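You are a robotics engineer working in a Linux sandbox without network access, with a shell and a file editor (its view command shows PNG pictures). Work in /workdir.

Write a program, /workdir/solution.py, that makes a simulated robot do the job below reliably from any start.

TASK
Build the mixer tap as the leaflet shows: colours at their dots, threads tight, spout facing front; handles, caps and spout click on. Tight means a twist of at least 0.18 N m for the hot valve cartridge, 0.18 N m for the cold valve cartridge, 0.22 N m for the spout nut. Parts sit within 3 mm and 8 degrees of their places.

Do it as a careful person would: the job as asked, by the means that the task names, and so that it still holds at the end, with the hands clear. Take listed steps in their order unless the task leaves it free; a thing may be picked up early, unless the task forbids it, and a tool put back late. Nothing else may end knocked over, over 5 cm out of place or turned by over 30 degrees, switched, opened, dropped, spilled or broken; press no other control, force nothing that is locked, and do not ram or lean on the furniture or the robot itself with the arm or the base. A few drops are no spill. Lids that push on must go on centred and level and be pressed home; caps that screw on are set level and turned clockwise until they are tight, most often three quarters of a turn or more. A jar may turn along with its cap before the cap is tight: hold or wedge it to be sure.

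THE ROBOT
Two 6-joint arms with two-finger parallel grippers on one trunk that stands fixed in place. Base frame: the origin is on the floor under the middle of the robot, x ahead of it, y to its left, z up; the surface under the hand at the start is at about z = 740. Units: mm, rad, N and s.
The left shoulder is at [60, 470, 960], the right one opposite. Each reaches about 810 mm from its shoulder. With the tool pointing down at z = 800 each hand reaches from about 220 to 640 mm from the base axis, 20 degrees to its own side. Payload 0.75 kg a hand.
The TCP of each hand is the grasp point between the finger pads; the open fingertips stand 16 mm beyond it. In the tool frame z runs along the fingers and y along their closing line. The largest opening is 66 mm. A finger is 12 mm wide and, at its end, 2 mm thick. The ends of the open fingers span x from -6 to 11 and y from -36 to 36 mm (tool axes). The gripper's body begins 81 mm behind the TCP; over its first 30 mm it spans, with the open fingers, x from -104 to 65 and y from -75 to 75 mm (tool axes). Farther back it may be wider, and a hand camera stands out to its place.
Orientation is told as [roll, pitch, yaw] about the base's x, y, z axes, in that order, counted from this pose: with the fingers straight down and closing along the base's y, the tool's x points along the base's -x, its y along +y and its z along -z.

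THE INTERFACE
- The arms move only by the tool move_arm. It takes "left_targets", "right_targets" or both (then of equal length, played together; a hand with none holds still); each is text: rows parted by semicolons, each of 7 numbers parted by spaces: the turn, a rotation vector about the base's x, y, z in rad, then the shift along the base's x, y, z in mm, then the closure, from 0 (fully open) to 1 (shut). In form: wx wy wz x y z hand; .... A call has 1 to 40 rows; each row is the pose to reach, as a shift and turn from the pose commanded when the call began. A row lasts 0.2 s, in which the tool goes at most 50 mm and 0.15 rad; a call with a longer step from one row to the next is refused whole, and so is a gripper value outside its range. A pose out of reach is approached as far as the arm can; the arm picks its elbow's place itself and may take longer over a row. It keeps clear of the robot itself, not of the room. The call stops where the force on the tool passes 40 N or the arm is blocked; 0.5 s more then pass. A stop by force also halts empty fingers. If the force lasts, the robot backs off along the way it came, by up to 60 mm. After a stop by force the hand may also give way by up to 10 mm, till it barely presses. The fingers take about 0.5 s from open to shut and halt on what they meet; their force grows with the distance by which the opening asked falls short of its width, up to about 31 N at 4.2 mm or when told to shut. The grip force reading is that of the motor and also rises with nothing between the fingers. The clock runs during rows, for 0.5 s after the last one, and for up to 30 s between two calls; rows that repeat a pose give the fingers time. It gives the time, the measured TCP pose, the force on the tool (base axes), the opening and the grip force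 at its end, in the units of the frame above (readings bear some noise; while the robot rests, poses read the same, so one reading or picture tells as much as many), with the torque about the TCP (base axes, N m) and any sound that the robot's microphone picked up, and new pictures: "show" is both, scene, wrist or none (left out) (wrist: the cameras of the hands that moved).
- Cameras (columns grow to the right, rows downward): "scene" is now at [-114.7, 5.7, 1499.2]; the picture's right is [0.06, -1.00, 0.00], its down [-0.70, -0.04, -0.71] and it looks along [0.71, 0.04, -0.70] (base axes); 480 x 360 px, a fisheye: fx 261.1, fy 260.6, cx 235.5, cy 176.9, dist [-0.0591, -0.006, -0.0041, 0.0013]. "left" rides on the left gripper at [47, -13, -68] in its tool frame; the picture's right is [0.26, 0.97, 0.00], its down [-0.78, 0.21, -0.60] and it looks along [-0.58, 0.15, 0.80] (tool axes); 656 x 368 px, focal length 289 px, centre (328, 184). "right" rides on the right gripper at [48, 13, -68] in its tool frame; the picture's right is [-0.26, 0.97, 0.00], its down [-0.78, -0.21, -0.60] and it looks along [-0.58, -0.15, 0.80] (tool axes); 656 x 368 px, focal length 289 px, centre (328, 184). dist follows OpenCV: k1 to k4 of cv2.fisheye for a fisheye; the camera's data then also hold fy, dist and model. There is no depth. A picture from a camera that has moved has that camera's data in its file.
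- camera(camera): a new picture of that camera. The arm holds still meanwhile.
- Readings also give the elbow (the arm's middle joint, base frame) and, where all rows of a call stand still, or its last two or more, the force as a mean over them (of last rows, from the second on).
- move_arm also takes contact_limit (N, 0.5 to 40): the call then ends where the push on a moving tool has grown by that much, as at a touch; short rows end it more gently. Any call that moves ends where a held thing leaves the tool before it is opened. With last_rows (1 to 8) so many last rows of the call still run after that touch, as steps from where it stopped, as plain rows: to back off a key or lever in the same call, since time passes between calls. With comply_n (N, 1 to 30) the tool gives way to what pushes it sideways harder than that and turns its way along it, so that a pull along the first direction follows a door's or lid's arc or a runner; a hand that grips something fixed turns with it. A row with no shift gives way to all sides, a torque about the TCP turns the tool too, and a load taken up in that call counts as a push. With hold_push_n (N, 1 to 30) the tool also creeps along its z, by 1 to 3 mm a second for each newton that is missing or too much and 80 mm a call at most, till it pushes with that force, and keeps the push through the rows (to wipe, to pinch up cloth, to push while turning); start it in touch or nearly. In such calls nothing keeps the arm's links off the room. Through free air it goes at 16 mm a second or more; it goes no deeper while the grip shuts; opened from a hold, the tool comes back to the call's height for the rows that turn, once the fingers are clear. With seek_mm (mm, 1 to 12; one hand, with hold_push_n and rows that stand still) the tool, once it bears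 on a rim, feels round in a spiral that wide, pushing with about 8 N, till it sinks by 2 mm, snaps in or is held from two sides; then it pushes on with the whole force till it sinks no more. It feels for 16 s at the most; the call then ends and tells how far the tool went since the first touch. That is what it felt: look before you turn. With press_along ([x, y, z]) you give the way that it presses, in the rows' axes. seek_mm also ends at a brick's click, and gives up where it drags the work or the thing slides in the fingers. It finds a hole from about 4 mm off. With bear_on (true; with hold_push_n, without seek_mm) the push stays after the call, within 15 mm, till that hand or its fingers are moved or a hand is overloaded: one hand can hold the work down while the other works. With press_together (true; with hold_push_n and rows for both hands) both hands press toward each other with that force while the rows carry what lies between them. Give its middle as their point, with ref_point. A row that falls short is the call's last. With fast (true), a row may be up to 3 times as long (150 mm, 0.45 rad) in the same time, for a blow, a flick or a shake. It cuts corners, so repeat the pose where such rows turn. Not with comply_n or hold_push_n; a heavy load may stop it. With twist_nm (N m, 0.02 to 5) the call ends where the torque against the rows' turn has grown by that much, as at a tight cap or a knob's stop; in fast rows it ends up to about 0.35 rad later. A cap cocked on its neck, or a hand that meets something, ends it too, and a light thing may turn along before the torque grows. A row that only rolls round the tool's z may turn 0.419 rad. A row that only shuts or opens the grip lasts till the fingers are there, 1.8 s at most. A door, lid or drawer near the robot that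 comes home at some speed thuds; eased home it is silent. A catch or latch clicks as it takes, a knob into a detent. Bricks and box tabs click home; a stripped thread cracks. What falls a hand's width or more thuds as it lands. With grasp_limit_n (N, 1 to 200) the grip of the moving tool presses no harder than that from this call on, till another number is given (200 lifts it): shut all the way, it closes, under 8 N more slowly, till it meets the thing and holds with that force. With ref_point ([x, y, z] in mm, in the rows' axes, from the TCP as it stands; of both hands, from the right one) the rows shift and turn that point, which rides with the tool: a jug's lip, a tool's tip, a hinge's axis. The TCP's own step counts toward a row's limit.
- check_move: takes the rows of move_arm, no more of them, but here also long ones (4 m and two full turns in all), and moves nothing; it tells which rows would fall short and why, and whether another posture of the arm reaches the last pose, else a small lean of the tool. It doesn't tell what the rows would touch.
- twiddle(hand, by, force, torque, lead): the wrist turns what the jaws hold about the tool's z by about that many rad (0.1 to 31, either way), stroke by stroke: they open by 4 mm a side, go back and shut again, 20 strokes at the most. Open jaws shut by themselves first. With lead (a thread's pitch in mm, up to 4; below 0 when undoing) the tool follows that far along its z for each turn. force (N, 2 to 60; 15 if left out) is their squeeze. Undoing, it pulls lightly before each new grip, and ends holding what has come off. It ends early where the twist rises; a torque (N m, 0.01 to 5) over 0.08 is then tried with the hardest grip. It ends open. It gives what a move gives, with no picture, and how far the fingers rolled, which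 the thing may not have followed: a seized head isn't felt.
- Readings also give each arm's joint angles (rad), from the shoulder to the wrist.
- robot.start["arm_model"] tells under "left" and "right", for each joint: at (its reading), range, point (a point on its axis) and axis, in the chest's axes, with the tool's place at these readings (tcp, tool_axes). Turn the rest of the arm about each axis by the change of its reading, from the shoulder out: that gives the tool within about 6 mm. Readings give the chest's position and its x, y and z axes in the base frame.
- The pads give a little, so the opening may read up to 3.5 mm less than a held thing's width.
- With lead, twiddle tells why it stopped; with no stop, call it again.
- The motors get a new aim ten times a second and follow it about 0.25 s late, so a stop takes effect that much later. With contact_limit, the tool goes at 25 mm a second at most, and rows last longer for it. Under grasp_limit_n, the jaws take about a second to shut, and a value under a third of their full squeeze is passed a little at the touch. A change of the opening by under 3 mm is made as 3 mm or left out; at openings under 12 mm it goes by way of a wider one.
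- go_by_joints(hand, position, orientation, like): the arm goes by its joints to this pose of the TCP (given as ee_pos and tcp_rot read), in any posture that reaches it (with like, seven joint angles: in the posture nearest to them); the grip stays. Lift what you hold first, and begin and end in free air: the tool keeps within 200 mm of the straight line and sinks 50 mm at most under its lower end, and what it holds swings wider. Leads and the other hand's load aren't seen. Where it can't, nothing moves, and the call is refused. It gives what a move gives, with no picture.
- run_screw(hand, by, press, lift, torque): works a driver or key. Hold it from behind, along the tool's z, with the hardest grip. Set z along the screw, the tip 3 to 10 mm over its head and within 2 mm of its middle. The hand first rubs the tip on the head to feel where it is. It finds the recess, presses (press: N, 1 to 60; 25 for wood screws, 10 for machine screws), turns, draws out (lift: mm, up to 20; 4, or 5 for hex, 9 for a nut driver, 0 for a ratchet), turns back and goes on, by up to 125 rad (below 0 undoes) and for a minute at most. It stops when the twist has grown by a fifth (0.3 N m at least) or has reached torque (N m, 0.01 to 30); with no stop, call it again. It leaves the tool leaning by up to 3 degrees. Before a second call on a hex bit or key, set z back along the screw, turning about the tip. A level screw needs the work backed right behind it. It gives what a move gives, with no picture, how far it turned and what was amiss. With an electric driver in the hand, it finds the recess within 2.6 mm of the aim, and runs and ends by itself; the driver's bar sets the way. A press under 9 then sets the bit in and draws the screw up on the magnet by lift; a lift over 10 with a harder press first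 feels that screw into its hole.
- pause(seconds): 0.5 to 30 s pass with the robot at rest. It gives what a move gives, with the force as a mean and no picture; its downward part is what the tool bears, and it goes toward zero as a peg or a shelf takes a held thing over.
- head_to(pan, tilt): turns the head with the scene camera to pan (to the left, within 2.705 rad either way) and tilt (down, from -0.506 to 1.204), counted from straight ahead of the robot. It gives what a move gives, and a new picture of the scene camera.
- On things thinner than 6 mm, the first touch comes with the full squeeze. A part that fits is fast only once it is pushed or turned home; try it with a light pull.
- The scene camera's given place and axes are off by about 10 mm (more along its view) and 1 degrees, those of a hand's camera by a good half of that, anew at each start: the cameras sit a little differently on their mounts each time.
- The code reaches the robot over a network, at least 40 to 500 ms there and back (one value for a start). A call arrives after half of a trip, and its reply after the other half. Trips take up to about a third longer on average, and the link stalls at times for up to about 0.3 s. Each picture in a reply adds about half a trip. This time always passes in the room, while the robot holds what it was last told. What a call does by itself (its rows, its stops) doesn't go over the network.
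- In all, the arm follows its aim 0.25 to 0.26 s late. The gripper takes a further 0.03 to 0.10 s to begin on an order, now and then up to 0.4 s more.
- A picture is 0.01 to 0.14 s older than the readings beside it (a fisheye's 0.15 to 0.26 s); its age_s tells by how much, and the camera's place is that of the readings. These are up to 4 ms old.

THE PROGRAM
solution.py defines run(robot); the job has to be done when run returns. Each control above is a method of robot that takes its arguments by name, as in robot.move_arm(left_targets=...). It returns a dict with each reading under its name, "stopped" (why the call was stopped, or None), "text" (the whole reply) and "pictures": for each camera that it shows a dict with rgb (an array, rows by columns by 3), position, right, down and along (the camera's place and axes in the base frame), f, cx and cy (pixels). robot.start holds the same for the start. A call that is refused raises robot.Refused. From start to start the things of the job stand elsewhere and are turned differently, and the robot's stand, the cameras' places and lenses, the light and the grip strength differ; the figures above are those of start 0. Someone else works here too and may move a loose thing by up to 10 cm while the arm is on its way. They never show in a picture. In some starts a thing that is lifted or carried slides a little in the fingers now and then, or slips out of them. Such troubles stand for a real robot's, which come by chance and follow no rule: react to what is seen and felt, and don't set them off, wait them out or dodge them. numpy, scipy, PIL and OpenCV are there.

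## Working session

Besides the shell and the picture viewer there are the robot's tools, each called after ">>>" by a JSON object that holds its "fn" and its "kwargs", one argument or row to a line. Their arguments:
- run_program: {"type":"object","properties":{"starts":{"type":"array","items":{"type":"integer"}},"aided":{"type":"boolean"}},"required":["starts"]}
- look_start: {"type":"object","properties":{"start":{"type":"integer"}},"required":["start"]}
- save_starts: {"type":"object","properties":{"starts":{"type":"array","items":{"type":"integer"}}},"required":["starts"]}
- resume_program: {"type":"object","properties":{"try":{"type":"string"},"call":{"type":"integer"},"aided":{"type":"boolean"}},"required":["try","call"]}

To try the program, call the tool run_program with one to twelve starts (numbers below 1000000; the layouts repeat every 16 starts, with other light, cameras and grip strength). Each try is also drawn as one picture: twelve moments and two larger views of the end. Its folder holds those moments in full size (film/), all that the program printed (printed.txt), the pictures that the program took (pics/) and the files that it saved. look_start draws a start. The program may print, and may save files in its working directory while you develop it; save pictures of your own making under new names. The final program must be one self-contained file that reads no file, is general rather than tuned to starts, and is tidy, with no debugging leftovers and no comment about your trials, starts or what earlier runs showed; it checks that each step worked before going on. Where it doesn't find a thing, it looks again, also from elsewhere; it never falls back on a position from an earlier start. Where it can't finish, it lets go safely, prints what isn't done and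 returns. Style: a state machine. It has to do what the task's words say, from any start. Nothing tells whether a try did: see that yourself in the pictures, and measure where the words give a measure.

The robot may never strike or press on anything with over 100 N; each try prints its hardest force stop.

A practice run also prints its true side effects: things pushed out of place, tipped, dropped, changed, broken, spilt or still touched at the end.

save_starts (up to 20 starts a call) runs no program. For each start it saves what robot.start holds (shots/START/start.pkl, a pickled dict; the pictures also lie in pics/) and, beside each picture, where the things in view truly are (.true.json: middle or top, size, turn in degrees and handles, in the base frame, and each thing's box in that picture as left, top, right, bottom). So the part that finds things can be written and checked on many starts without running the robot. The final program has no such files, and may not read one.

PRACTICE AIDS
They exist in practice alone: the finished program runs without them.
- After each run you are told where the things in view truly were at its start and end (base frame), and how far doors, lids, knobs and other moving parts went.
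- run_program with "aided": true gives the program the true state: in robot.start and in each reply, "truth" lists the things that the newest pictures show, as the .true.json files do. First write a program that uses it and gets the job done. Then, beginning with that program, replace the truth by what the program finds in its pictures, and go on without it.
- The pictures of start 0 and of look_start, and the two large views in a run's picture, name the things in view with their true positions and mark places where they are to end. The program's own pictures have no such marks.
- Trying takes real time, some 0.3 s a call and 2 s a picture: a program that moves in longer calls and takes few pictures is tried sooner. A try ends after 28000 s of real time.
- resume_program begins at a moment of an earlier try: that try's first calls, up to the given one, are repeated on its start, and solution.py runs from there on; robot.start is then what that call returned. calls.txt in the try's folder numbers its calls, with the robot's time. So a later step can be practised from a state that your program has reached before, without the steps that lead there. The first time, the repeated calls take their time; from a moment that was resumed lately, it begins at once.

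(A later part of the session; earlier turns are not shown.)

```bash
cd /workdir; cat src/10_geometry.py src/40_arm.py
```

```text
"""Builds the mixer tap with two arms, guided by the hand cameras.

Lengths are in mm, angles in rad, and poses are 4 x 4 matrices in the base frame.
"""
import copy
from collections import namedtuple
from enum import Enum
from itertools import product

import cv2
import numpy as np
from scipy.spatial.transform import Rotation

# ---------------------------------------------------------------- geometry

DEG = np.pi / 180
TABLE = 740.0
UP = np.array([0.0, 0.0, 1.0])
FINGERS_DOWN = np.diag([-1.0, 1.0, -1.0])
inv = np.linalg.inv
norm = np.linalg.norm


def rx(a):
    c, s = np.cos(a), np.sin(a)
    return np.array([[1, 0, 0], [0, c, -s], [0, s, c]])


def ry(a):
    c, s = np.cos(a), np.sin(a)
    return np.array([[c, 0, s], [0, 1, 0], [-s, 0, c]])


def rz(a):
    c, s = np.cos(a), np.sin(a)
    return np.array([[c, -s, 0], [s, c, 0], [0, 0, 1]])


def turn_of(rotation):
    return Rotation.from_matrix(rotation[:3, :3]).as_rotvec()


def turn_by(vector):
    return cv2.Rodrigues(np.array(vector, float))[0]


def wrap(angle, period=2 * np.pi):
    return (angle + period / 2) % period - period / 2


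def bearing(vector):
    return np.arctan2(vector[1], vector[0])


def pose(position=(0, 0, 0), rotation=np.eye(3)):
    result = np.eye(4)
    result[:3, :3], result[:3, 3] = rotation, position
    return result


def apply(frame, points):
    return np.asarray(points) @ frame[:3, :3].T + frame[:3, 3]


def upright(place):
    return place[2, 2] > .9


def level(place):
    return abs(place[2, 2]) > .9


def raised(frame, height):
    return pose(UP * height) @ frame


def displacement(twist, pivot):
    """The motion that turns by twist[:3] about the pivot and shifts it by twist[3:]."""
    rotation = turn_by(twist[:3])
    return pose(pivot + twist[3:] - rotation @ pivot, rotation)


def twist_of(motion, pivot):
    return np.r_[turn_of(motion), apply(motion, pivot) - pivot]


def spread(degrees, millimetres):
    """The covariance of a twist with these standard deviations."""
    return np.diag(np.r_[np.ones(3) * degrees * DEG, np.ones(3) * millimetres] ** 2)


def attitude(heading, lean):
    """The tool's axes when the camera faces the heading and the fingers lean that way."""
    return rz(heading) @ ry(-lean) @ FINGERS_DOWN


# ---------------------------------------------------------------- kinematics

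UPPER_ARM, FOREARM, HAND, ELBOW_OFFSET = 305.84, 300.04, 199.73, 0.19597
LONGEST = 600.0
JOINT_LOW = np.array([-2.9, -1.7, 0.1, -2.9, 0.2, -3.0])
JOINT_HIGH = np.array([2.9, 1.22, 3.0, 2.9, 2.15, 3.0])
JOINT_MARGIN = np.array([.06, .02, .06, .06, .06, .06])


def shoulder(sign):
    return np.array([60.0, 470.0 * sign, 960.0])


def forward(q, sign):
    waist, upper, fore = rz(-sign * q[0]), q[1] + ELBOW_OFFSET, q[1] + q[2]
    wrist = waist @ [UPPER_ARM * np.sin(upper) + FOREARM * np.sin(fore), 0,
                     UPPER_ARM * np.cos(upper) + FOREARM * np.cos(fore)]
    axes = waist @ ry(fore) @ rz(-sign * q[3]) @ ry(q[4]) @ rz(-sign * q[5])
    return pose(shoulder(sign) + wrist + HAND * axes[:, 2], axes)


def forearm(q, sign):
    """Points along the underside of the forearm, in the tool's frame."""
    towards_elbow = (rz(sign * q[5]) @ ry(-q[4]) @ rz(sign * q[3])) @ -UP
    return np.outer(np.arange(30, FOREARM, 20), towards_elbow) - HAND * UP - 45 * forward(q, sign)[2, :3]


def inverse(tool, sign):
    """The joint angles for a tool pose; beyond its reach the arm is stretched towards it."""
    wrist = tool[:3, 3] - HAND * tool[:3, 2] - shoulder(sign)
    length = np.clip(norm(wrist), 50, LONGEST)
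    azimuth, slope = bearing(wrist), np.arctan2(norm(wrist[:2]), wrist[2])
    upper = slope - np.arccos((UPPER_ARM ** 2 + length ** 2 - FOREARM ** 2) / (2 * UPPER_ARM * length))
    fore = slope + np.arccos((FOREARM ** 2 + length ** 2 - UPPER_ARM ** 2) / (2 * FOREARM * length))
    rest = (rz(azimuth) @ ry(fore)).T @ tool[:3, :3]
    return np.array([-sign * azimuth, upper - ELBOW_OFFSET, fore - upper + ELBOW_OFFSET,
                     -sign * bearing(rest[:, 2]), np.arccos(np.clip(rest[2, 2], -1, 1)),
                     -sign * np.arctan2(rest[2, 1], -rest[2, 0])])


def slopes(function, at, pivot, step=1e-4):
    """The twist about the pivot that each argument of a pose-valued function gives."""
    back = inv(function(at))
    return np.array([twist_of(function(at + d) @ back, pivot) for d in step * np.eye(len(at))]).T / step


# ---------------------------------------------------------------- one arm

OPENING = 66.0
STIFFNESS = np.array([45.0, 265.0, 227.0, 10.0, 37.0, 10.0]) * 1000

# The arm's errors: joint zeros, the shoulder's place, the tool's mount, and a rest that depends on the posture.
ERROR_SPREAD = np.r_[np.array([2.5, .7, .7, 3, 3, 4]) * DEG, 20, 20, 3,
                     [.3 * DEG] * 3, [.5] * 3, [.15 * DEG] * 3, [.5] * 3]
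POSTURAL = slice(15, 21)


def friction(q):
    """How far each joint's command lies off the joint at rest, and how much farther it must lie to move it."""
    stretch = UPPER_ARM * np.sin(q[1] + ELBOW_OFFSET) + FOREARM * np.sin(q[1] + q[2])
    return (np.array([0, 1 - .055 * stretch, -6.5, 0, -1, 0]) / 1000,
            np.array([2.5, 8 + .02 * stretch, 7, 2, 3, 2]) / 1000)


class Setback(Exception):
    """A step did not go as planned."""


class Arm:
    """An arm that learns its own errors from what its camera sees and steers round its friction."""

    def __init__(self, robot, side):
        self.robot, self.side, self.sign = robot, side, 1 if side == 'left' else -1
        self.errors, self.doubt = np.zeros(len(ERROR_SPREAD)), np.diag(ERROR_SPREAD ** 2)
        self.opening, self.trim, self.snapped = OPENING, np.zeros(6), False
        self.read(robot.start)
        self.command = self.last_sighting = self.q
        self.adrift, self.calibrated = True, False
        picture = robot.start['pictures'][side]
        self.eye = camera_of(picture) @ forward(self.q, self.sign)
        self.gain = np.ones(3)

    def read(self, reply):
        """Takes in a reply. The joint readings are coarse, so the tool's position refines them."""
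        q, position = np.delete(reply[self.side + '_joint angles'], 2), np.array(reply[self.side + '_ee_pos'])
        lever = slopes(lambda angles: forward(angles, self.sign), q, position)[3:]
        miss = position - forward(q, self.sign)[:3, 3]
        self.q = q + lever.T @ np.linalg.solve(lever @ lever.T + 200 ** 2 * np.eye(3), miss)
        self.width = reply[self.side + '_width']
        self.force = np.array(reply[self.side + '_wrist_force'])
        self.snapped |= any(sound in reply.get('text', '') for sound in ('snap', 'click'))
        self.reply = reply

    def tool_at(self, q, errors=None):
        errors = self.errors if errors is None else errors
        tool = forward(q + errors[:6], self.sign) @ pose(errors[12:15], turn_by(errors[9:12]))
        return pose(tool[:3, 3] + errors[6:9] + errors[18:21], turn_by(errors[15:18]) @ tool[:3, :3])

    def joints_for(self, tool):
        errors = self.errors
        tool = pose(tool[:3, 3] - errors[6:9] - errors[18:21], turn_by(-errors[15:18]) @ tool[:3, :3])
        q = inverse(tool @ inv(pose(errors[12:15], turn_by(errors[9:12]))), self.sign) - errors[:6]
        return wrap(q)

    @property
    def tool(self):
        return self.tool_at(self.q)

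    @property
    def camera(self):
        """Takes the base frame to the camera's axes."""
        return self.eye @ inv(self.tool)

    def radial(self, point):
        return bearing(point[:2] - shoulder(self.sign)[:2])

    # ------------------------------------------------------------ moving

    def send(self, commands, pace=1.0, **options):
        """Commands the joints through these angles, in rows as long as the pace allows."""
        path = [self.command]
        for target in commands:
            start, count = path[-1], 1
            while True:
                steps = list(np.linspace(start, target, count + 1))
                tools = [forward(q, self.sign) for q in steps]
                stride = max(max(norm(a[:3, 3] - b[:3, 3]) / 48, norm(turn_of(a @ inv(b))) / .145)
                             for a, b in zip(tools, tools[1:])) / pace
                if stride <= 1:
                    break
                count = max(count + 1, int(count * stride))
            path += steps[1:]
        path = path[1:] + path[-1:]
        for first in range(0, len(path), 40):
            piece, origin = path[first:first + 40], forward(self.command, self.sign)
            rows = [np.r_[twist_of(forward(q, self.sign) @ inv(origin), origin[:3, 3]), 1 - self.opening / OPENING]
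                    for q in piece]
            text = ';'.join(' '.join(f'{value:.5f}' for value in row) for row in rows)
            self.read(self.robot.move_arm(**{self.side + '_targets': text}, **options))
            self.command = piece[-1]
            if self.reply['stopped'] or 'out of reach' in self.reply['text']:
                self.command, self.adrift = self.q, True
                raise Setback(f"the {self.side} arm was stopped: {self.reply['stopped'] or 'out of reach'}")

    def lead(self, path, torque):
        """The commands that draw the joints along a path, each ahead of its joint by the friction's play."""
        commands, q = [], self.q
        for target in path:
            sag, play = friction(target)
            moving = np.abs(target - q) > .0008
            way = np.where(moving, np.sign(target - q), np.tanh(torque / 500))
            commands.append(target + sag + play * way + torque / STIFFNESS)
            q = np.where(moving, target, q)
        return commands

    def follow(self, path, pace=1.0):
        """Goes along a path of joint angles through free air."""
        self.trim = np.zeros(6)
        self.send(self.lead(path, np.zeros(6)), pace)
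        if np.abs(self.q - path[-1]).max() > .08:
            self.adrift = True
            raise Setback(f'the {self.side} arm fell short')

    def anchor(self, q):
        """Goes to these joint angles by an absolute order, from which all later ones count."""
        tool = forward(q, self.sign)
        angles = Rotation.from_matrix(tool[:3, :3] @ FINGERS_DOWN).as_euler('xyz')
        self.read(self.robot.go_by_joints(hand=self.side, position=list(tool[:3, 3]), orientation=list(angles),
                                          like=list(np.insert(q, 2, 0))))
        self.command, self.adrift = q, False

    def line(self, tool, start=None):
        """Joint angles along the straight way to a pose."""
        start = self.tool if start is None else start
        twist = twist_of(tool @ inv(start), start[:3, 3])
        count = int(max(norm(twist[:3]) / .1, norm(twist[3:]) / 15)) + 1
        tools = [displacement(twist * k / count, start[:3, 3]) @ start for k in range(1, count + 1)]
        return [self.joints_for(tool).clip(JOINT_LOW, JOINT_HIGH) for tool in tools]

    def glide(self, tool, pace=.4):
        self.follow(self.line(tool), pace)

    def fine(self, q, twist, pivot):
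        """The change of the shoulder's and the wrist's joints that best gives a twist, above all its shift."""
        weights, used, change = np.r_[10, 10, 10, 1, 1, 1.0], [1, 3, 4, 5], np.zeros(6)
        lever = slopes(self.tool_at, q, pivot) * weights[:, None]
        change[used] = np.linalg.lstsq(lever[:, used], twist * weights, rcond=None)[0]
        return np.clip(change, -.08, .08)

    def steer(self, tool, point, kept=(0, 2)):
        """A small exact move: the shoulder lowers a point of the tool, and the wrist keeps it over its place."""
        miss = twist_of(tool @ inv(self.tool), apply(self.tool, point))
        miss[5] = min(miss[5], 0)
        change = self.fine(self.q, miss, apply(tool, point))
        target = self.q + change
        command = self.lead([target], np.zeros(6))[0] + self.trim
        command[list(kept)] = self.command[list(kept)]
        if change[1] > .0008:
            command[1] = max(command[1] - .002, self.command[1] + change[1])
        else:
            command[1] = min(self.command[1], self.q[1] + friction(self.q)[0][1] + .012)
        self.send([command], .1)
        self.trim[3:] = np.clip(self.trim[3:] + .4 * (target - self.q)[3:], -.015, .015)

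    def relax(self):
        """Stops pressing on anything."""
        self.send([self.q + friction(self.q)[0]], .1)

    def miss(self, tool, point):
        return apply(self.tool, point) - apply(tool, point)

    def settle(self, tool, point, slack):
        """Steers a point of the tool down onto its place."""
        heights = [np.inf] * 2
        for _ in range(6):
            *aside, above = self.miss(tool, point)
            if above < 1 and norm(aside) < slack - min(above, 0) / 3 or 3 < above > heights[-2] - 2:
                break
            heights.append(above)
            self.steer(tool, point)
        *aside, above = self.miss(tool, point)
        if norm(aside) > 2.5 or above > 3:
            raise Setback(f'the {self.side} hand did not get to its place')

    def come(self, tool, point, slack=.7):
        """Lowers a point of the tool onto its place. The waist and the elbow, which stick most, arrive first."""
        q = self.joints_for(tool)
        for height in 4, 12:
            self.glide(self.tool_at(q + self.fine(q, np.r_[0, 0, 0, (height + 8) * UP], apply(tool, point))))
            self.steer(raised(tool, height), point, kept=())
            self.settle(tool, point, slack)
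            if self.miss(tool, point)[2] > -4.5:
                break

    def sink(self, tool, point):
        """Lowers a point of the tool till it is at its place or bears on something, and tells how far above it is."""
        above, stalls = self.miss(tool, point)[2], 0
        while above > .5 and stalls < 2:
            self.steer(raised(tool, max(above - 4, -1)), point)
            above, before = self.miss(tool, point)[2], above
            stalls = stalls + 1 if before - above < .6 else 0
        return above

    def press(self, point, most):
        """Presses a point of the tool down ever harder till something snaps. The elbow is left to its friction."""
        start, base, (sag, play) = self.tool, self.q, friction(self.q)
        down = self.fine(base, np.r_[0, 0, 0, -UP], apply(start, point))
        lever, brace = -slopes(self.tool_at, base, apply(start, point))[5], np.zeros(6)
        for force in range(6, most + 1, 3):
            if self.snapped:
                break
            target = base - down * self.miss(start, point)[2]
            brace += (target - self.q) * [.5, 0, 0, .5, .5, 0]
            torque = force * lever
            self.send([target + brace + sag + play * np.tanh(torque / 500) * [1, 1, -.2, 1, 1, 1] + torque / STIFFNESS], .1)

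    def bear(self, tools, point, force, pace=.1):
        """Goes through some poses while a point of the tool presses down with a force."""
        path = [self.joints_for(tool) for tool in tools]
        self.send(self.lead(path, -force * slopes(self.tool_at, path[-1], apply(tools[-1], point))[5]), pace)

    def draw(self, start, point, height):
        """Draws a point of the tool straight up out of a hole. Where it binds, it eases off and then pulls harder."""
        for pull in 3, 6, 9, 12, 17, 22, 27:
            rise, before = self.miss(start, point)[2], -np.inf
            while rise > before + 3:
                if rise > height:
                    return
                self.bear([raised(start, rise + step) for step in (1.5, 9)], point, -pull)
                rise, before = self.miss(start, point)[2], rise
            self.follow([self.q], .2)
        raise Setback(f'the {self.side} hand cannot draw the part out')

    def set_fingers(self, opening, **options):
        self.opening = opening
        self.send([self.command], **options)

    def holds(self, grip):
        return self.opening == 0 and grip.width * grip.squash - 6 < self.width < grip.width + 3

    def close(self, grip):
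        self.set_fingers(0, grasp_limit_n=grip.force)
        if not self.holds(grip):
            raise Setback(f'the {self.side} fingers did not close well on the part')

    @property
    def twist(self):
        """The torque in N m that the hand exerts about the upright, from how far its last joint lags."""
        return abs((self.command - self.q)[5] * STIFFNESS[5] / 1000 / self.tool[2, 2])

    # ------------------------------------------------------------ seeing

    def look(self):
        picture = self.robot.camera(camera=self.side)['pictures'][self.side]
        view = View(picture['rgb'] * self.gain, picture['f'], [picture['cx'] - .5, picture['cy'] - .5])
        view.hidden = view.cover(finger_shapes(self.width, 75), self.eye, 4)
        return view

    def find_own_fingers(self, view):
        """Learns how the camera sits from where it sees the fingers."""
        twist = np.zeros(6)
        for reaches in (40, 30, 25, 20, 15, 10), (6, 4, 3, 2, 2):
            view.hidden = view.cover(finger_roots(self.width), self.eye @ displacement(twist, np.zeros(3)), 2)
            match = fit(view, finger_shapes(self.width), self.eye, np.zeros(3), spread(.4, 6), reaches, twist)
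            twist = match.twist
        if match.share > .8:
            self.eye = self.eye @ displacement(twist, np.zeros(3))
        return match.share > .8

    def sight(self, view, shapes, pivot, looseness=np.zeros((6, 6)), reach=12, least=.5, **search):
        """Finds shapes near their expected place and learns from it. Gives their own displacement, or None."""
        kept = np.exp(-norm(self.q - self.last_sighting) ** 2 / .5)
        fading = np.ones(len(self.errors))
        fading[POSTURAL] = kept
        self.errors, self.last_sighting = self.errors * fading, self.q
        self.doubt = self.doubt * np.outer(fading, fading) + np.diag(ERROR_SPREAD ** 2 * (1.02 - fading ** 2) * (fading < 1))
        lever = -slopes(lambda errors: self.tool_at(self.q, errors), self.errors, pivot)
        expected = lever @ self.doubt @ lever.T + looseness + spread(.03, .05)
        match = locate(view, shapes, self.camera, pivot, expected, reach, **search)
        if match.share < least or match.count < 15:
            return None
        gain = self.doubt @ lever.T @ inv(expected)
        seen = self.camera @ displacement(match.twist, pivot)
        self.errors = self.errors + gain @ match.twist
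        self.doubt = self.doubt - gain @ (expected - inv(match.information)) @ gain.T
        return inv(self.camera) @ seen

    def viewpoint(self, target, heading, lean, distance, row=100):
        """The tool pose from which the camera has the target in that row of its picture."""
        axes, ray = attitude(heading, lean), np.array([0, (row - 184) / 289, 1])
        return pose(target - axes @ apply(inv(self.eye), ray / norm(ray) * distance), axes)
```

```bash
cd /workdir; cat src/50_bench.py src/60_planner.py
```

```text
# ---------------------------------------------------------------- what is on the table

INVENTORY = {name: 2 if name in ('seal', 'shroud') else 1 for name, kind in KINDS.items() if kind.hue}
RINGS = ('seal', 'gland ring')
LEAFLET_LEAN = 22 * DEG


def resting_poses(kind, spot, tilts):
    """The ways in which a part may rest at a spot of the table, with its axis at some angles from the upright."""
    places, points = [], np.vstack([shape.points for shape in kind.shapes])
    centre = (points.min(0) + points.max(0)) / 2
    for tilt in tilts:
        yaws = range(0, 360, 24) if tilt % 180 else (0, 22, 45, 67) if kind.symmetry == 4 else (0,)
        for yaw, roll in product(yaws, {ROUND: [0], 4: [45], 1: [90, -90]}[kind.symmetry]):
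            axes = rz(yaw * DEG) @ ry(tilt * DEG) @ rz(roll * DEG)
            places.append(pose(spot - (axes @ centre) * [1, 1, 0] - (points @ axes[2]).min() * UP, axes))
    return places


def leeway(thing, shift):
    """How far a thing on the table may be from where it is believed to be."""
    if not level(thing.place):
        tip = np.r_[np.cross(UP, thing.place[:3, 2]) * 4 * DEG, 0, 0, 0]
        return spread([.01, .01, 10], [shift, shift, .5]) + np.outer(tip, tip)
    if thing.name == 'spout':
        return spread([1, 1, 5], [shift, shift, .7])
    return spread([.01, .01, {ROUND: .01, 4: 12, 1: 3}[thing.kind.symmetry]], [shift, shift, .2])


def slides(thing):
    """The twists by which a ring slides a millimetre off its collar, tipping as it goes."""
    ways = circle(1, 0, count=8 * (thing.name in RINGS))
    return np.c_[np.cross(UP, ways) * 3 * DEG, ways]


def spins(thing):
    """Turns about its own axis from which to search for a thing that looks different when turned."""
    angles = {4: (-33, -22, -11, 11, 22, 33)}.get(thing.kind.symmetry, ())
    return [np.r_[thing.place[:3, 2] * angle * DEG, 0, 0, 0] for angle in angles]


class Bench:
    """The table and what is known to be on it."""

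    def __init__(self, view, camera):
        """Finds the table and what is fixed on it in the head camera's plan view."""
        masks = hues(view.rgb)
        green = blobs(morph(masks['green'], cv2.MORPH_OPEN, 7), 5000)
        if not green:
            raise Setback('the table was not seen')
        self.edge = cv2.convexHull(np.float32(view.on_level(pixels_of(green[0]), camera, TABLE)[:, :2]))[:, 0]
        self.things, self.dropped = [], set()
        covered = morph(self.table(view, camera) & ~masks['green'], cv2.MORPH_CLOSE, 3)
        for blob in blobs(morph(covered, cv2.MORPH_OPEN, 23), 1700):
            if masks['pale'][blob].mean() > .4:
                self.add_leaflet(view.on_level(pixels_of(blob), camera, TABLE))
            elif masks['dark'][blob].mean() > .3:
                self.add_fixture(view, camera, blob, {'body': 275})
        for blob in blobs(morph(masks['wood'] & self.bare(view, camera), cv2.MORPH_OPEN, 7), 150):
            self.add_fixture(view, camera, blob, {'block': 150, 'stand': 75})
        for name in 'body', 'stand', 'leaflet':
            if len(self.named(name)) != 1:
                raise Setback(f'the {name} was not seen')
        self.body = self.named('body')[0]
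        self.things.append(Thing('spout', self.named('stand')[0].place @ SPOUT_IN_STAND))
        dots = apply(camera @ self.body.place, [[DOT_X, y, PLATE_TOP] for y in (PORT, -PORT)])
        redness = sample(view.smooth, view.project(dots)) @ [1, 0, -1]
        self.hot = PORT * np.sign(redness[0] - redness[1])

    def add_leaflet(self, points):
        y = np.unique(points[:, 1])
        x = np.array([points[points[:, 1] == column, 0].min() for column in y])
        foot = x < np.percentile(x, 30) + 25
        for slack in 20, 10, 10:
            slope, offset = np.polyfit(y[foot], x[foot], 1)
            foot = np.abs(x - slope * y - offset) < slack
        middle = (y[foot].min() + y[foot].max()) / 2
        axes = rz(-np.arctan(slope)) @ ry(LEAFLET_LEAN)
        self.things.append(Thing('leaflet', pose([slope * middle + offset, middle, TABLE], axes)))

    def add_fixture(self, view, camera, blob, lengths):
        """Adds the one of some oblong things, with these lengths, that a patch shows."""
        points = view.on_level(pixels_of(blob), camera, TABLE + 14)[:, :2]
        name = min(lengths, key=lambda name: abs(lengths[name] - np.ptp(points[:, 1])))
        thing = Thing(name, pose([*(points.min(0) + points.max(0)) / 2, TABLE]))
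        match = locate(view, thing.shapes(camera), camera, thing.middle, spread([.001, .001, 2], [12, 12, .001]), 6)
        if match.share > .3 and abs(lengths[name] - np.ptp(points[:, 1])) < 50:
            thing.place = displacement(match.twist * [0, 0, 1, 1, 1, 0], thing.middle) @ thing.place
            self.things.append(thing)

    def inside(self, point):
        """How far a point lies within the table's edge."""
        return cv2.pointPolygonTest(self.edge, (float(point[0]), float(point[1])), True)

    def named(self, name):
        return [thing for thing in self.things if thing.name == name]

    def loose(self):
        return [thing for thing in self.things if thing.kind.grip and not thing.fitted]

    def missing(self):
        return [name for name, count in INVENTORY.items() if len(self.named(name)) < count]

    def free_spots(self, but=None):
        """Spots of the table that are well clear of everything, those that both arms reach best first."""
        grid = np.dstack([*np.mgrid[240:640:20, -400:401:20], np.full((20, 41), TABLE)]).reshape(-1, 3)
        room = np.min([thing.distance(grid + 5 * UP) for thing in self.things if thing is not but], 0)
        room = np.minimum(room, [self.inside(spot) + 10 for spot in grid])
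        reach = np.max([norm(grid - shoulder(sign), axis=1) for sign in (1, -1)], 0)
        spots = []
        for spot in grid[np.argsort(reach + 5 * (75 - room).clip(0) + 1000 * (room < 45))]:
            if len(spots) < 4 and all(norm(spot - other) > 70 for other in spots):
                spots.append(spot)
        return spots

    def cover(self, view, camera, but=None, margin=3):
        """The pixels that known things take up."""
        shells = [shape for thing in self.things if thing is not but for shape in thing.shells()]
        return view.cover(shells, camera, margin)

    def table(self, view, camera):
        return morph(view.cover([prism('dark', self.edge, TABLE)], camera), cv2.MORPH_ERODE, 9)

    def bare(self, view, camera, margin=3):
        """The pixels in which nothing known hides the table."""
        return self.table(view, camera) & ~view.hidden & ~self.cover(view, camera, margin=margin)

    def oddities(self, view, camera):
        """The pixels of the plan view that differ from the bare table around them."""
        green = np.float32(hues(view.rgb)['green'] & self.table(view, camera))[..., None] + np.full(3, 1e-4, np.float32)
        ratio = view.smooth * cv2.GaussianBlur(green, (0, 0), 9) / cv2.GaussianBlur(view.rgb * green + 1e-6, (0, 0), 9)
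        return (ratio.max(2) > 1.13) | (ratio.min(2) < .75)

    def clues(self, view, camera):
        """The spots where the plan view shows something unknown."""
        patches = blobs(morph(self.oddities(view, camera) & self.bare(view, camera), cv2.MORPH_CLOSE, 5), 14)
        spots = [view.on_level(pixels_of(patch).mean(0), camera, TABLE + 8) for patch in patches if patch.sum() < 1400]
        return [spot for spot in spots if self.inside(spot) > 20 and spot[0] < 800 and abs(spot[1]) < 620]

    def forget(self, spots, radius):
        """Forgets the parts on the table that lie near some spots."""
        for thing in self.loose():
            if thing.on_table and any(norm(thing.middle - spot) < radius for spot in spots):
                self.things.remove(thing)

    def review(self, view, camera):
        """Forgets the parts that the plan view shows to be gone, or near something that may have knocked them."""
        odd = self.oddities(view, camera)
        self.forget([thing.middle for thing in self.loose() if odd[view.cover(thing.shells(), camera, 1)].mean() < .12], 1)
        self.forget(self.clues(view, camera), 45)

    def discover(self, view, camera):
        """Adds the missing parts that a hand camera's picture shows on the table."""
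        free = self.bare(view, camera, 5)
        if free.sum() < 3000:
            return
        masks = hues(view.rgb * table_gain(view.rgb[free]))
        for hue in 'red', 'blue', 'pale', 'dark':
            for blob in blobs(morph(masks[hue] & free, cv2.MORPH_CLOSE, 5), 40)[:8]:
                names = [name for name in INVENTORY if KINDS[name].hue == hue and (name != 'spout' or name in self.dropped)]
                if free[blob].mean() < .5 or not set(names) & set(self.missing()):
                    continue
                thing = self.identify(view, camera, blob & free, names)
                if thing and thing.name in self.missing():
                    self.things.append(thing)
                    free &= ~view.cover(thing.shells(), camera, 5)

    def identify(self, view, camera, blob, names):
        """The part whose outline best fits a patch of colour, if any does."""
        pixels, best, found = pixels_of(blob), .55, None
        for name in names:
            fallen = name in self.dropped and name in self.missing()
            height = 13 if KINDS[name].tilts[0] else .7 * max(solid.high for solid in KINDS[name].solids)
            spot = view.on_level((pixels.min(0) + pixels.max(0)) / 2, camera, TABLE + height) - height * UP
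            if norm(apply(camera, spot)) > 360:
                continue
            for place in resting_poses(KINDS[name], spot, KINDS[name].tilts[:None if fallen else 1]):
                thing = Thing(name, place)
                match = locate(view, thing.shapes(camera), camera, thing.middle, leeway(thing, 6), 14)
                thing.place = displacement(match.twist, thing.middle) @ place
                area = view.cover(thing.shells(), camera, 2)
                whole = not (area & view.hidden).any() and not area[[0, -1]].any() and not area[:, [0, -1]].any()
                apart = all(other.distance(thing.middle[None]) > thing.kind.grip.width / 2 - 4 for other in self.things)
                score = match.share * area[blob].mean() ** .5 * whole * apart * (1.3 if name == 'spout' else 1)
                if score > best:
                    best, found = score, thing
        return found
# ---------------------------------------------------------------- choosing arms, grips and ways

NOTCH = 10 * DEG
ROLLS = np.array([0, 10, -10, 20, -20, 27, -27, 33, -33]) * DEG
RELAY_COST = 3.0
NO_LOAD = np.zeros((0, 3))
TRUNK = Thing('trunk', pose())

Choice = namedtuple('Choice', 'cost tool', defaults=(np.inf, None))
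Move = namedtuple('Move', 'cost arm thing pick put target fits', defaults=(np.inf,) + (None,) * 6)
Stroke = namedtuple('Stroke', 'cost arm lean turns', defaults=(np.inf, None, 0, ()))


def cheapest(options, nothing):
    return min([nothing, *options], key=lambda option: option.cost)


def grasp(kind, place, turn, lean):
    """The tool pose that holds a part, turned about the part's axis and leaning against it."""
    axes = place[:3, :3] @ attitude(turn, lean)
    middle = apply(place, kind.middle)
    depth = kind.grip.depth if upright(place) else min(6, 1.5 * kind.grip.depth, middle[2] - TABLE - 2) - 8 * abs(axes[2, 1])
    return pose(middle - axes @ pad_point(axes, max(depth, 1)), axes)


def peering(arm, tool):
    """A pose like another from which the camera looks well down: the hand dips, and the wrist rises in its place."""
    dip = ry(max(0, np.arccos(-(tool @ inv(arm.eye))[2, 2]) - 60 * DEG))
    dipped = tool @ pose(HAND * (dip @ UP - UP), dip)
    return raised(dipped, tool[2, 3] - dipped[2, 3])


def yaw_between(kind, place, target):
    """The turn about its axis that takes a part from the target to a place, and the share that is no symmetry."""
    axes = target[:3, :3].T @ place[:3, :3]
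    turn = np.arctan2(axes[1, 0] - axes[0, 1], axes[0, 0] + axes[1, 1])
    return turn, 0.0 if kind.symmetry == ROUND else wrap(turn, 2 * np.pi / kind.symmetry)


def seated(held, target, like):
    """The tool pose that has the held part at the target, turned as nearly as may be like another pose."""
    turn, excess = yaw_between(held.kind, like @ held.place, target)
    return target @ pose(rotation=rz(turn - excess)) @ inv(held.place)


class Planner:
    """Weighs the poses of an arm by its reach and by how clear it stays of a set of things."""

    def __init__(self, things, arms=(), shunned=(), daring=0):
        self.things, self.arms, self.shunned, self.daring = things, arms, shunned, daring

    def gaps(self, points, limit):
        """The gaps between some points and each thing that comes within a limit of them."""
        gaps = [limit]
        for thing in self.things:
            near = points[((points - thing.middle) ** 2).sum(1) < (thing.kind.extent + limit) ** 2]
            if len(near):
                gaps.append(thing.distance(near).min() + self.daring)
        return np.minimum(gaps, limit)

    def berth(self, arm, q, gripper):
        """The gap that the gripper leaves to the table and to the robot's own body."""
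        gap, read = apply(arm.tool_at(q), HOUSING)[:, 2].min() - TABLE, forward(q, arm.sign)
        return gap if read[0, 3] > 460 else min(gap, TRUNK.distance(apply(read, gripper)).min())

    def clearance(self, arm, q, opening, load=NO_LOAD):
        """The least gap that the gripper, the forearm and what is held leave."""
        gripper = np.vstack([HOUSING, fingers(opening), load])
        points = apply(arm.tool_at(q), np.vstack([gripper, forearm(q, arm.sign)]))
        return min(self.gaps(points, 25).min(), self.berth(arm, q, gripper))

    @staticmethod
    def strain(arm, tool):
        """The cost of a pose for the arm itself: a stretched elbow and a straight wrist steer badly."""
        if norm(tool[:3, 3] - HAND * tool[:3, 2] - shoulder(arm.sign)) > 650:
            return np.inf
        q = arm.joints_for(tool)
        bend = q[2] - ELBOW_OFFSET
        if bend < .3 or (q < JOINT_LOW + JOINT_MARGIN).any() or (q > JOINT_HIGH - JOINT_MARGIN).any():
            return np.inf
        return 8 * max(0, .9 - bend) ** 2 + 6 * max(0, .8 - q[4]) ** 2 + .1 * q[3] ** 2 + .03 * q[5] ** 2

    def effort(self, arm, tool):
        """The cost of working in a pose: a leaning hand gives way, most of all when it leans aside."""
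        leaning = tool[:3, 2] @ rz(arm.radial(tool[:3, 3]))
        return self.strain(arm, tool) + 1.5 * leaning[0] ** 2 + 4 * leaning[1] ** 2

    def approach(self, arm, tool, opening, room=4):
        """A pose on the way to another from which the camera sees what is before the fingers, if there is room."""
        for back, up in (38, 12), (25, 25), (12, 38), (60, 10):
            start = raised(tool @ pose(-back * UP), up)
            if all(self.clearance(arm, arm.joints_for(raised(start, height)), opening) > room for height in (0, 30, 60, 90)):
                return start
        return None

    def opening(self, tool, part):
        """How wide to open the fingers for a part: where it is cramped, they share the room that there is."""
        gap = self.gaps(apply(tool, fingers(part.kind.opening)), 5 + self.daring).min() - self.daring
        return part.kind.opening - min(5 - gap, 4)

    def crowding(self, arm, tool, part):
        """The cost of how near to other things the open hand comes on its way to a part."""
        q = arm.joints_for(tool)
        bulk = apply(tool, np.vstack([HOUSING, forearm(q, arm.sign)]))
        wide = np.r_[self.gaps(bulk, 20), min(self.berth(arm, q, HOUSING), 20)]
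        if min(wide.min() - 4, part.distance(bulk).min() - 3) < 0:
            return np.inf
        opening = self.opening(tool, part)
        tips = apply(tool, fingers(opening))
        narrow = self.gaps(tips, 9)
        if min(narrow.min() - 1.5, part.distance(tips).min() + self.daring - 2) < 0:
            return np.inf
        start = Planner(self.things + [part], daring=self.daring).approach(arm, tool, opening)
        if start is None or any(self.clearance(arm, arm.joints_for(raised(tool, up)), opening) < 3 for up in (25, 60)):
            return np.inf
        cramp = (part.kind.opening - opening) / 4
        return 8 * ((1 - wide / 20) ** 2).sum() + 8 * ((1 - narrow / 9) ** 2).sum() + cramp + self.strain(arm, start) / 4

    @staticmethod
    def best(tools, floors, surcharge, limit=np.inf):
        """The cheapest of some poses, whose costs are their floors and a surcharge that is slow to reckon."""
        choice = Choice()
        for index in np.argsort(floors):
            if floors[index] >= min(choice.cost, limit):
                break
            choice = cheapest([Choice(floors[index] + surcharge(tools[index]), tools[index])], choice)
        return choice

    def vantage(self, arm, target, distance, swing=0.0):
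        """A pose from which the camera sees the target from about above, swung that far from straight ahead."""
        tools, floors = [], []
        for turn in range(-40, 41, 20):
            for lean in range(-10, 51, 10):
                tools.append(arm.viewpoint(target, arm.radial(target) + swing + turn * DEG, lean * DEG, distance))
                floors.append(self.strain(arm, tools[-1]) + 2 * (turn / 40) ** 2 + (lean / 20) ** 2)
        return self.best(tools, floors, lambda tool: 0 if self.clearance(arm, arm.joints_for(tool), OPENING) > 20 else np.inf)

    def hold(self, part, stance, limit=np.inf):
        """The best tool pose for an arm, a lean against a part's axis and a turn about it, both in degrees."""
        arm, lean, turn = stance
        if part.kind.symmetry == ROUND and not level(part.place):
            turns = bearing(-part.place[2, :3] * np.sign(lean)) + ROLLS
        else:
            turns = np.arange(turn, turn + 360, 360 / part.kind.symmetry) * DEG
        tools = [grasp(part.kind, part.place, turn, lean * DEG) for turn in turns
                 if part.place[2, :3] @ attitude(turn, lean * DEG)[:, 2] < (-.55 if part.on_table else -.17)]
        floors = [self.effort(arm, tool) + 12 * tool[2, 1] ** 2 + self.distrust(tool) for tool in tools]
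        return self.best(tools, floors, lambda tool: self.crowding(arm, tool, part), limit)

    def holds(self, part, spacing, limit=np.inf):
        """The stances in which a part can be held with their best poses, the cheapest first."""
        turns = {ROUND: [0], 4: [45], 1: [*range(-110, -69, 10), *range(70, 111, 10)]}[part.kind.symmetry]
        found = [(stance, self.hold(part, stance, limit)) for stance in product(self.arms, range(-180, 180, spacing), turns)]
        return sorted((entry for entry in found if entry[1].tool is not None), key=lambda entry: entry[1].cost)

    def distrust(self, tool):
        """The cost of a pose like those in which something went wrong."""
        return 1.5 * sum(norm(turn_of(tool @ inv(other))) < .3 for other in self.shunned)

    def ease(self, part):
        """The cost of the best way to take hold of a part."""
        return cheapest([choice for _, choice in self.holds(part, 5, 9)], Choice()).cost

    def link(self, holds, part, limit=np.inf):
        """The cheapest move that takes a part in one of some holds to a place."""
        best = Move()
        for stance, first in holds:
            if first.cost < min(best.cost, limit):
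                second = self.hold(part, stance, min(best.cost, limit) - first.cost)
                best = cheapest([Move(first.cost + second.cost, stance[0], None, first.tool, second.tool, part.place)], best)
        return best

    def move(self, part, target, spots, spacing, direct):
        """The cheapest move of a part to the target, or else to a spot from which it gets there more easily."""
        if not part.kind.tilts[0] and not upright(part.place):
            return self.righting(part, spots, spacing)
        picks = self.holds(part, spacing)
        best = self.link(picks, Thing(part.name, target))._replace(fits=True) if direct else Move()
        if picks and best.cost > picks[0][1].cost + RELAY_COST:
            puts = self.holds(Thing(part.name, target), spacing)
            for place in [place for spot in spots for place in resting_poses(part.kind, spot, part.kind.tilts[:1])]:
                between, limit = Thing(part.name, place), min(best.cost - RELAY_COST, picks[0][1].cost + 14)
                rest = self.link(puts, between, limit - picks[0][1].cost).cost
                first = self.link(picks, between, limit - rest)
                best = cheapest([first._replace(cost=first.cost + rest + RELAY_COST)], best)
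        return best._replace(thing=part)

    def righting(self, part, spots, spacing):
        """A move that turns a fallen part as far back as the hand can, to let it settle by itself."""
        picks, side = self.holds(part, spacing), part.kind.tilts[1]
        ends = [(0, 0), (25, 0), *([(side, 0), (side + 15, 0)] if part.place[2, 2] < -.5 else []), (25, 40), (85, 45)]
        for tilt, height in ends:
            places = [raised(place, height) for spot in spots[:2] for place in resting_poses(part.kind, spot, [tilt])]
            move = cheapest([self.link(picks, Thing(part.name, place), 14) for place in places], Move())
            if move.arm:
                return move._replace(cost=move.cost + RELAY_COST + (tilt + height) / 10, thing=part)
        return Move()

    def pinch(self, part, direction):
        """The arm and the pose with which to close the fingers on an upright part along about that direction."""
        skews = np.array([0, 15, -15, 30, -30, 180, 195, 165, 210, 150]) * DEG
        turns, moves = bearing(direction @ part.place[:3, :3]) + np.pi / 2 + skews, []
        for arm, lean in product(self.arms, np.arange(-5, 6) * NOTCH):
            tools = [grasp(part.kind, part.place, turn, lean) for turn in turns]
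            floors = [self.effort(arm, tool) + 6 * np.sin(skew) ** 2 for tool, skew in zip(tools, skews)]
            cost, tool = self.best(tools, floors, lambda tool: self.crowding(arm, tool, part))
            moves.append(Move(cost, arm, part, tool))
        return cheapest(moves, Move())

    def stroke(self, part):
        """The arm, the lean and the clockwise run of turns with which to screw a part in."""
        turns, strokes = -NOTCH * np.arange(36), []
        for arm in self.arms:
            for lean in np.arange(-6, 7) * NOTCH:
                tools = [grasp(part.kind, part.place, turn, lean) for turn in turns]
                costs = [self.effort(arm, tool) for tool in tools]
                costs = np.tile([cost + self.crowding(arm, tool, part) if cost < 6 else np.inf
                                 for cost, tool in zip(costs, tools)], 2)
                for first in range(36):
                    for count in range(2, 19, 2):
                        run = costs[first:first + count + 1]
                        strokes.append(Stroke(run.mean() + run.max() / 2 + 20 / count, arm, lean,
                                              turns[first] - NOTCH * np.arange(count + 1)))
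        return cheapest(strokes, Stroke())

    def way(self, arm, goal, load=NO_LOAD):
        """Joint angles along a way to a pose: up, across at the least height that keeps clear, and down."""
        start, ways = arm.tool, []
        low = max(start[2, 3], goal[2, 3])
        for height in low + np.array([0, 25, 50, 80, 120, 170, 230]):
            up = arm.line(raised(start, height - start[2, 3]))
            down = arm.line(raised(goal, height - goal[2, 3]), goal)[::-1] + [arm.joints_for(goal)]
            across = list(np.linspace(up[-1], down[0], 3 + int(np.abs(down[0] - up[-1]).max() / .04)))
            gap = min(self.clearance(arm, q, max(arm.opening, arm.width), load) for q in across)
            sag = min(arm.tool_at(q)[2, 3] for q in across) - min(height, TABLE + 45)
            ways.append((min(gap, 20 + sag), up + down))
            if ways[-1][0] >= 18:
                break
        gap, path = max(ways, key=lambda way: way[0])
        if gap < 4:
            raise Setback(f'the {arm.side} arm has no clear way')
        return path
```

```bash
cd /workdir; cat src/30_models.py
```

```text
# ---------------------------------------------------------------- the things and the gripper

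# A box with upright rounded edges, for keeping clear of: a cylinder if its half sizes are nil.
Solid = namedtuple('Solid', 'radius low high half_x half_y x y', defaults=(0, 0, 0, 0))

# A part is held at this height on its axis, that far above the fingers' lowest corner, and keeps a share of its width.
Grip = namedtuple('Grip', 'height depth width force squash', defaults=(200, 1.0))

ROUND = 36

PORT, PLATE_TOP, DECK_TOP, FLANGE_TOP, BOSS_TOP = 76.0, 18.4, 41.2, 46.7, 57.5
DOT_X = -41.9
SPOUT_IN_STAND = pose([1.0, 0, 13.0], ry(-2 * DEG))


def circle(radius, z, x=0.0, y=0.0, count=40):
    angles = np.arange(count) * 2 * np.pi / count
    return np.c_[x + radius * np.cos(angles), y + radius * np.sin(angles), np.full(count, z)]


def lathe(look, *profile, x=0.0, y=0.0, weight=1.0, count=40):
    return Shape(np.vstack([circle(radius, z, x, y, count) for radius, z in profile]), look, weight)


def prism(look, corners, *heights, weight=1.0):
    corners = np.array(corners, float)
    parts = np.arange(10)[:, None, None] / 10
    rim = (corners * (1 - parts) + np.roll(corners, -1, 0) * parts).reshape(-1, 2)
    return Shape(np.vstack([np.c_[rim, np.full(len(rim), z)] for z in heights]), look, weight)


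def rectangle(x0, x1, y0, y1):
    return [(x0, y0), (x1, y0), (x1, y1), (x0, y1)]


def moved(shapes, frame):
    return [shape._replace(points=apply(frame, shape.points)) for shape in shapes]


def shell(solid):
    """A solid as a shape that only hides."""
    rim = circle(solid.radius + 1e-3, 0, count=16)[:, :2] @ rz(np.pi / 16)[:2, :2]
    rim += np.sign(rim) * [solid.half_x, solid.half_y] + [solid.x, solid.y]
    return Shape(np.vstack([np.c_[rim, np.full(16, z)] for z in (solid.low, solid.high)]), 'dark', 0)


class Kind:
    """A kind of thing. Its symmetry counts the turns about its axis that leave it as it was.

    Its tilts are the angles in degrees from the upright at which its axis can rest on the table, the usual one first.
    """

    def __init__(self, hue, shapes, solids, symmetry=1, grip=None, tilts=(0, 90, 180)):
        self.hue, self.shapes, self.solids = hue, shapes, solids
        self.symmetry, self.grip, self.tilts = symmetry, grip, tilts
        self.shells = [shell(solid) for solid in solids]
        self.corners = np.vstack([shape.points for shape in self.shells])
        self.middle = UP * (grip.height if grip else 20)
        self.opening = grip.width + 10 if grip else None
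        self.extent = norm(self.corners - self.middle, axis=1).max()


def body():
    angles = np.arange(-4, 5) * np.pi / 8
    end = np.c_[28.16 * np.sin(angles), 76.36 + 28.16 * np.cos(angles)]
    deck = np.vstack([end, -end])
    shapes = [prism('dark', rectangle(-54.5, 49.2, -134.2, 134.2), 0, PLATE_TOP),
              *(lathe('light', (4.4, 20.7), x=x, y=y) for x in (DOT_X, 37.0) for y in (-121.8, 121.8)),
              *(lathe('dot', (8.2, 19.4), x=DOT_X, y=y) for y in (PORT, -PORT)),
              prism('dark', deck, PLATE_TOP, DECK_TOP, weight=0), prism('deck', deck, DECK_TOP)]
    solids = [Solid(0, 0, PLATE_TOP + 2, 52, 134.2, -2.6), Solid(28.2, 0, DECK_TOP, 0, PORT)]
    for y, radius, top, collar in (PORT, 14.45, FLANGE_TOP, 11), (-PORT, 14.45, FLANGE_TOP, 11), (0, 16.76, BOSS_TOP, 11.7):
        shapes += [lathe('brass', (radius, DECK_TOP), (radius, top - .7), (radius - .7, top), y=y),
                   lathe('brass', (collar, top), (collar, top + 2.1), (collar - .6, top + 2.7), y=y)]
        solids.append(Solid(radius, 0, top, y=y))
    return Kind(None, shapes, solids)


def holder(length, foot, height, *holes):
    shapes = [prism('wood', rectangle(-20.3, 20.3, -foot, foot), 0, 1.8),
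              prism('wood', rectangle(-20.3, 20.3, -length, length), 1.8, height),
              *(lathe('hole', (9.64, height), y=y) for y in holes)]
    return Kind(None, shapes, [Solid(0, 0, 4, 20.3, foot), Solid(0, 0, height, 20.3, length)])


def cartridge(colour):
    shapes = [lathe('brass', (6.8, 0), (8.68, 1.8), (8.68, 15.75)), lathe(colour, (13.17, 15.75), (13.17, 29.3)),
              lathe(colour, (8.83, 29.3), (8.83, 35.7), (6.5, 37.8)), lathe('brass', (3.86, 37.8), (3.86, 60.5), (3.1, 61.3))]
    solids = [Solid(13.25, 15.7, 29.3), Solid(8.8, 0, 37.8), Solid(3.9, 37.8, 61.3)]
    return Kind(colour, shapes, solids, ROUND, Grip(23, 4, 26.5), (90, 0))


def handle(colour):
    spoke = [lathe('chrome', (4, 13), (4, 21.8), weight=.3, count=16),
             lathe('chrome', (5.6, 21.8), (5.6, 25.7), (3.2, 28), weight=.3, count=16)]
    shapes = [lathe(colour, (12.3, 0), (12.45, 21.8), (10.5, 23.9)), lathe('dark', (4.1, 0)),
              lathe('not ' + colour, (4.9, 27.3), (3.7, 28.7))]
    for quarter in range(4):
        shapes += moved(spoke, pose(16.4 * UP, rz(quarter * np.pi / 2) @ ry(np.pi / 2)))
    solids = [Solid(12.5, 0, 24.6), Solid(5, 24.6, 29), Solid(5, 12, 22, 23, 0), Solid(5, 12, 22, 0, 23)]
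    return Kind(colour, shapes, solids, 4, Grip(19.5, 4.5, 25), (0, 57, 157))


def cap(colour):
    shapes = [lathe(colour, (9.36, 0), (9.36, 8.8), (7.9, 10.8)), lathe('white', (6.3, 11.2)), lathe('dark', (5, 0))]
    return Kind(colour, shapes, [Solid(9.4, 0, 11.2)], ROUND, Grip(5, 3, 18.8))


def spout():
    bend, neck, angles = 40.5, 112.5, np.linspace(0, np.pi, 17)
    rings = [circle(10.15, 30, count=24), *(circle(10.15, 0, bend, count=24) @ ry(a) + [-bend, 0, neck] for a in angles),
             circle(10.15, 106, -2 * bend, count=24)]
    shapes = [lathe('chrome', (13.2, 27), (13.2, 28.4), (11, 30), weight=2),
              *(Shape(np.vstack(pair), 'chrome', .5) for pair in zip(rings, rings[1:]))]
    solids = [Solid(10, 0, neck), Solid(13.5, 25, 30)]
    solids += [Solid(10, z - 8, z + 9, x=x) for x, _, z in (ring.mean(0) for ring in rings[3::2])]
    return Kind('pale', shapes, solids, 1, Grip(95, 7, 20.2), (91.3,))


KINDS = {
    'body': body(), 'block': holder(63.5, 76, 26.5, -35, 35), 'stand': holder(26.8, 43.3, 38.6), 'spout': spout(),
    'uncharted': Kind(None, [], [Solid(0, 0, 185, 300, 600)]),
    'trunk': Kind(None, [], [Solid(0, 0, 849, 191, 560), Solid(110, 0, 1000, x=60, y=470), Solid(110, 0, 1000, x=60, y=-470)]),
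    'leaflet': Kind(None, [], [Solid(0, 0, 290, 10, 220, 10)]),
    'seal': Kind('dark', [lathe('dark', (14.25, 0), (14.75, .5), (14.75, 6.2), (14.25, 6.7))],
                 [Solid(14.8, 0, 6.5)], ROUND, Grip(3.8, 2.5, 29.6, 10, .535), (0, 90)),
    'gland ring': Kind('pale', [lathe('light', (16.85, 0), (16.85, 5.65), weight=.5), lathe('white', (16.8, 5.65)),
                                lathe('grey', (12.4, 5.65))],
                       [Solid(16.8, 0, 5.7)], ROUND, Grip(3.6, 2.3, 33.5, 10), (0, 90)),
    'nut': Kind('pale', [lathe('chrome', (21.95, 0), (21.95, 19), (20.5, 20.4), weight=.5), lathe('steel', (20.5, 20.4)),
                         lathe('chrome', (11.25, 20.4), weight=.5), lathe('hole', (9.7, 18.8)), lathe('grey', (18, 0))],
                [Solid(22, 0, 20.4)], ROUND, Grip(13, 5, 44, 24)),
    'shroud': Kind('pale', [lathe('chrome', (21.9, 0), (21.9, 2.7), (18.4, 13.1), weight=.4),
                            lathe('chrome', (18.4, 13.1), (18.4, 35), (17.35, 37.4), weight=.6),
                            lathe('steel', (17.35, 37.4), (4.8, 38.9)), lathe('hole', (4.8, 38.9), weight=2),
                            lathe('hole', (17.3, 0))],
                   [Solid(22, 0, 12), Solid(18.5, 12, 38.5)], ROUND, Grip(26, 6, 36.8, 25), (0, 96, 180)),
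    **{f'{colour} {make.__name__}': make(colour) for colour in ('red', 'blue') for make in (cartridge, handle, cap)},
}


def finger_points(lengths):
    """The corners of a finger's three-cornered sections, that far back from its tip."""
    tip = np.array([[-1.5, 0, 16], [8.4, 0, 16], [8.4, 1.6, 16]])
    taper = np.array([[-.349, .0925, -1], [.2025, .0925, -1], [.2025, .435, -1]])
    return tip + np.multiply.outer(lengths, taper)


def finger_shapes(width, length=40):
    points = np.vstack([*finger_points(np.linspace(0, length, 16)), [-1.5, 1.6, 16]]) + [0, width / 2, 0]
    return [Shape(points * [1, side, 1], 'dark') for side in (1, -1)]


def finger_roots(width):
    return [prism('dark', rectangle(-18, 22, side * (width / 2 - 1), side * (width / 2 + 25)), -24, -20)
            for side in (1, -1)]


def crate(*spans):
    """Points on the faces of a box."""
    grid = np.stack(np.meshgrid(*(np.linspace(a, b, 2 + abs(b - a) // 17) for a, b in spans)), -1).reshape(-1, 3)
    return grid[((grid == grid.min(0)) | (grid == grid.max(0))).any(1)]


def finger_bulk():
    """Points on the four-sided wedge that a finger needs room for."""
    lengths = np.r_[0:24:4, 24:98:9]
    sections = finger_points(lengths)
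    corners = sections[:, 0] + sections[:, 2] - sections[:, 1] + np.outer(lengths.clip(0, 16), [-.07, .07, 0])
    sections = np.concatenate([sections, corners[:, None]], 1)
    return np.vstack([*sections, *(sections + np.roll(sections, 1, 1)) / 2])


FINGER = finger_bulk()
HOUSING = np.vstack([crate((-32, 32), (-75, 75), (-111, -81)), crate((36, 66), (-32, 32), (-105, -55)),
                     crate((-104, -36), (-22, 22), (-150, -95)),
                     *(circle(42, z, count=12) for z in range(-130, -231, -20))])


def fingers(opening):
    finger = FINGER + [0, opening / 2, 0]
    return np.vstack([finger, finger * [1, -1, 1]])


def pad_point(axes, depth):
    """The middle of the finger pad where it is that far above its lowest corner, in the tool's frame."""
    rim = finger_points([0, 20])[[0, 0, 1, 1, 0], [0, 1, 1, 0, 0]] * [1, 0, 1]
    height = rim @ axes[2]
    height -= height[:2].min() + depth
    cuts = np.flatnonzero(np.diff(height > 0))
    return np.mean([rim[k] + (rim[k + 1] - rim[k]) * height[k] / (height[k] - height[k + 1]) for k in cuts], 0)


class Thing:
    """Something on the table, and where it is believed to be."""

    def __init__(self, name, place):
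        self.name, self.kind, self.place = name, KINDS[name], place
        self.fitted = self.handy = False

    @property
    def middle(self):
        return apply(self.place, self.kind.middle)

    @property
    def on_table(self):
        return self.middle[2] < TABLE + 35

    def shapes(self, camera, doubt=False):
        """Its shapes where it is. Of a part, the farthest come first, and last the flat ones that face the camera."""
        shapes, lens = self.kind.shapes, inv(camera @ self.place)[:3, 3]
        if self.kind.grip:
            flat = [(shape, shape.points[0, 2]) for shape in shapes if not np.ptp(shape.points[:, 2])]
            shapes = sorted((shape for shape in shapes if np.ptp(shape.points[:, 2])),
                            key=lambda shape: -norm(shape.points.mean(0) - lens))
            shapes += [shape for shape, z in flat if (lens[2] > z) == (z > 0)]
            doubt = doubt or self.kind.hue == 'pale' and not level(self.place)
        return [shape._replace(doubt=doubt) for shape in moved(shapes, self.place)]

    def shells(self):
        return moved(self.kind.shells, self.place)

    def distance(self, points):
        """How far each point lies outside the thing."""
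        radius, low, high, half_x, half_y, x, y = np.array(self.kind.solids, float).T[:, :, None]
        local = ((points - self.place[:3, 3]) @ self.place[:3, :3]).T
        along, across = np.abs(local[0] - x) - half_x, np.abs(local[1] - y) - half_y
        aside = np.hypot(along.clip(0), across.clip(0)) + np.maximum(along, across).clip(max=0) - radius
        above = np.maximum(low - local[2], local[2] - high)
        return (np.hypot(aside.clip(0), above.clip(0)) + np.maximum(aside, above).clip(max=0)).min(0)
```

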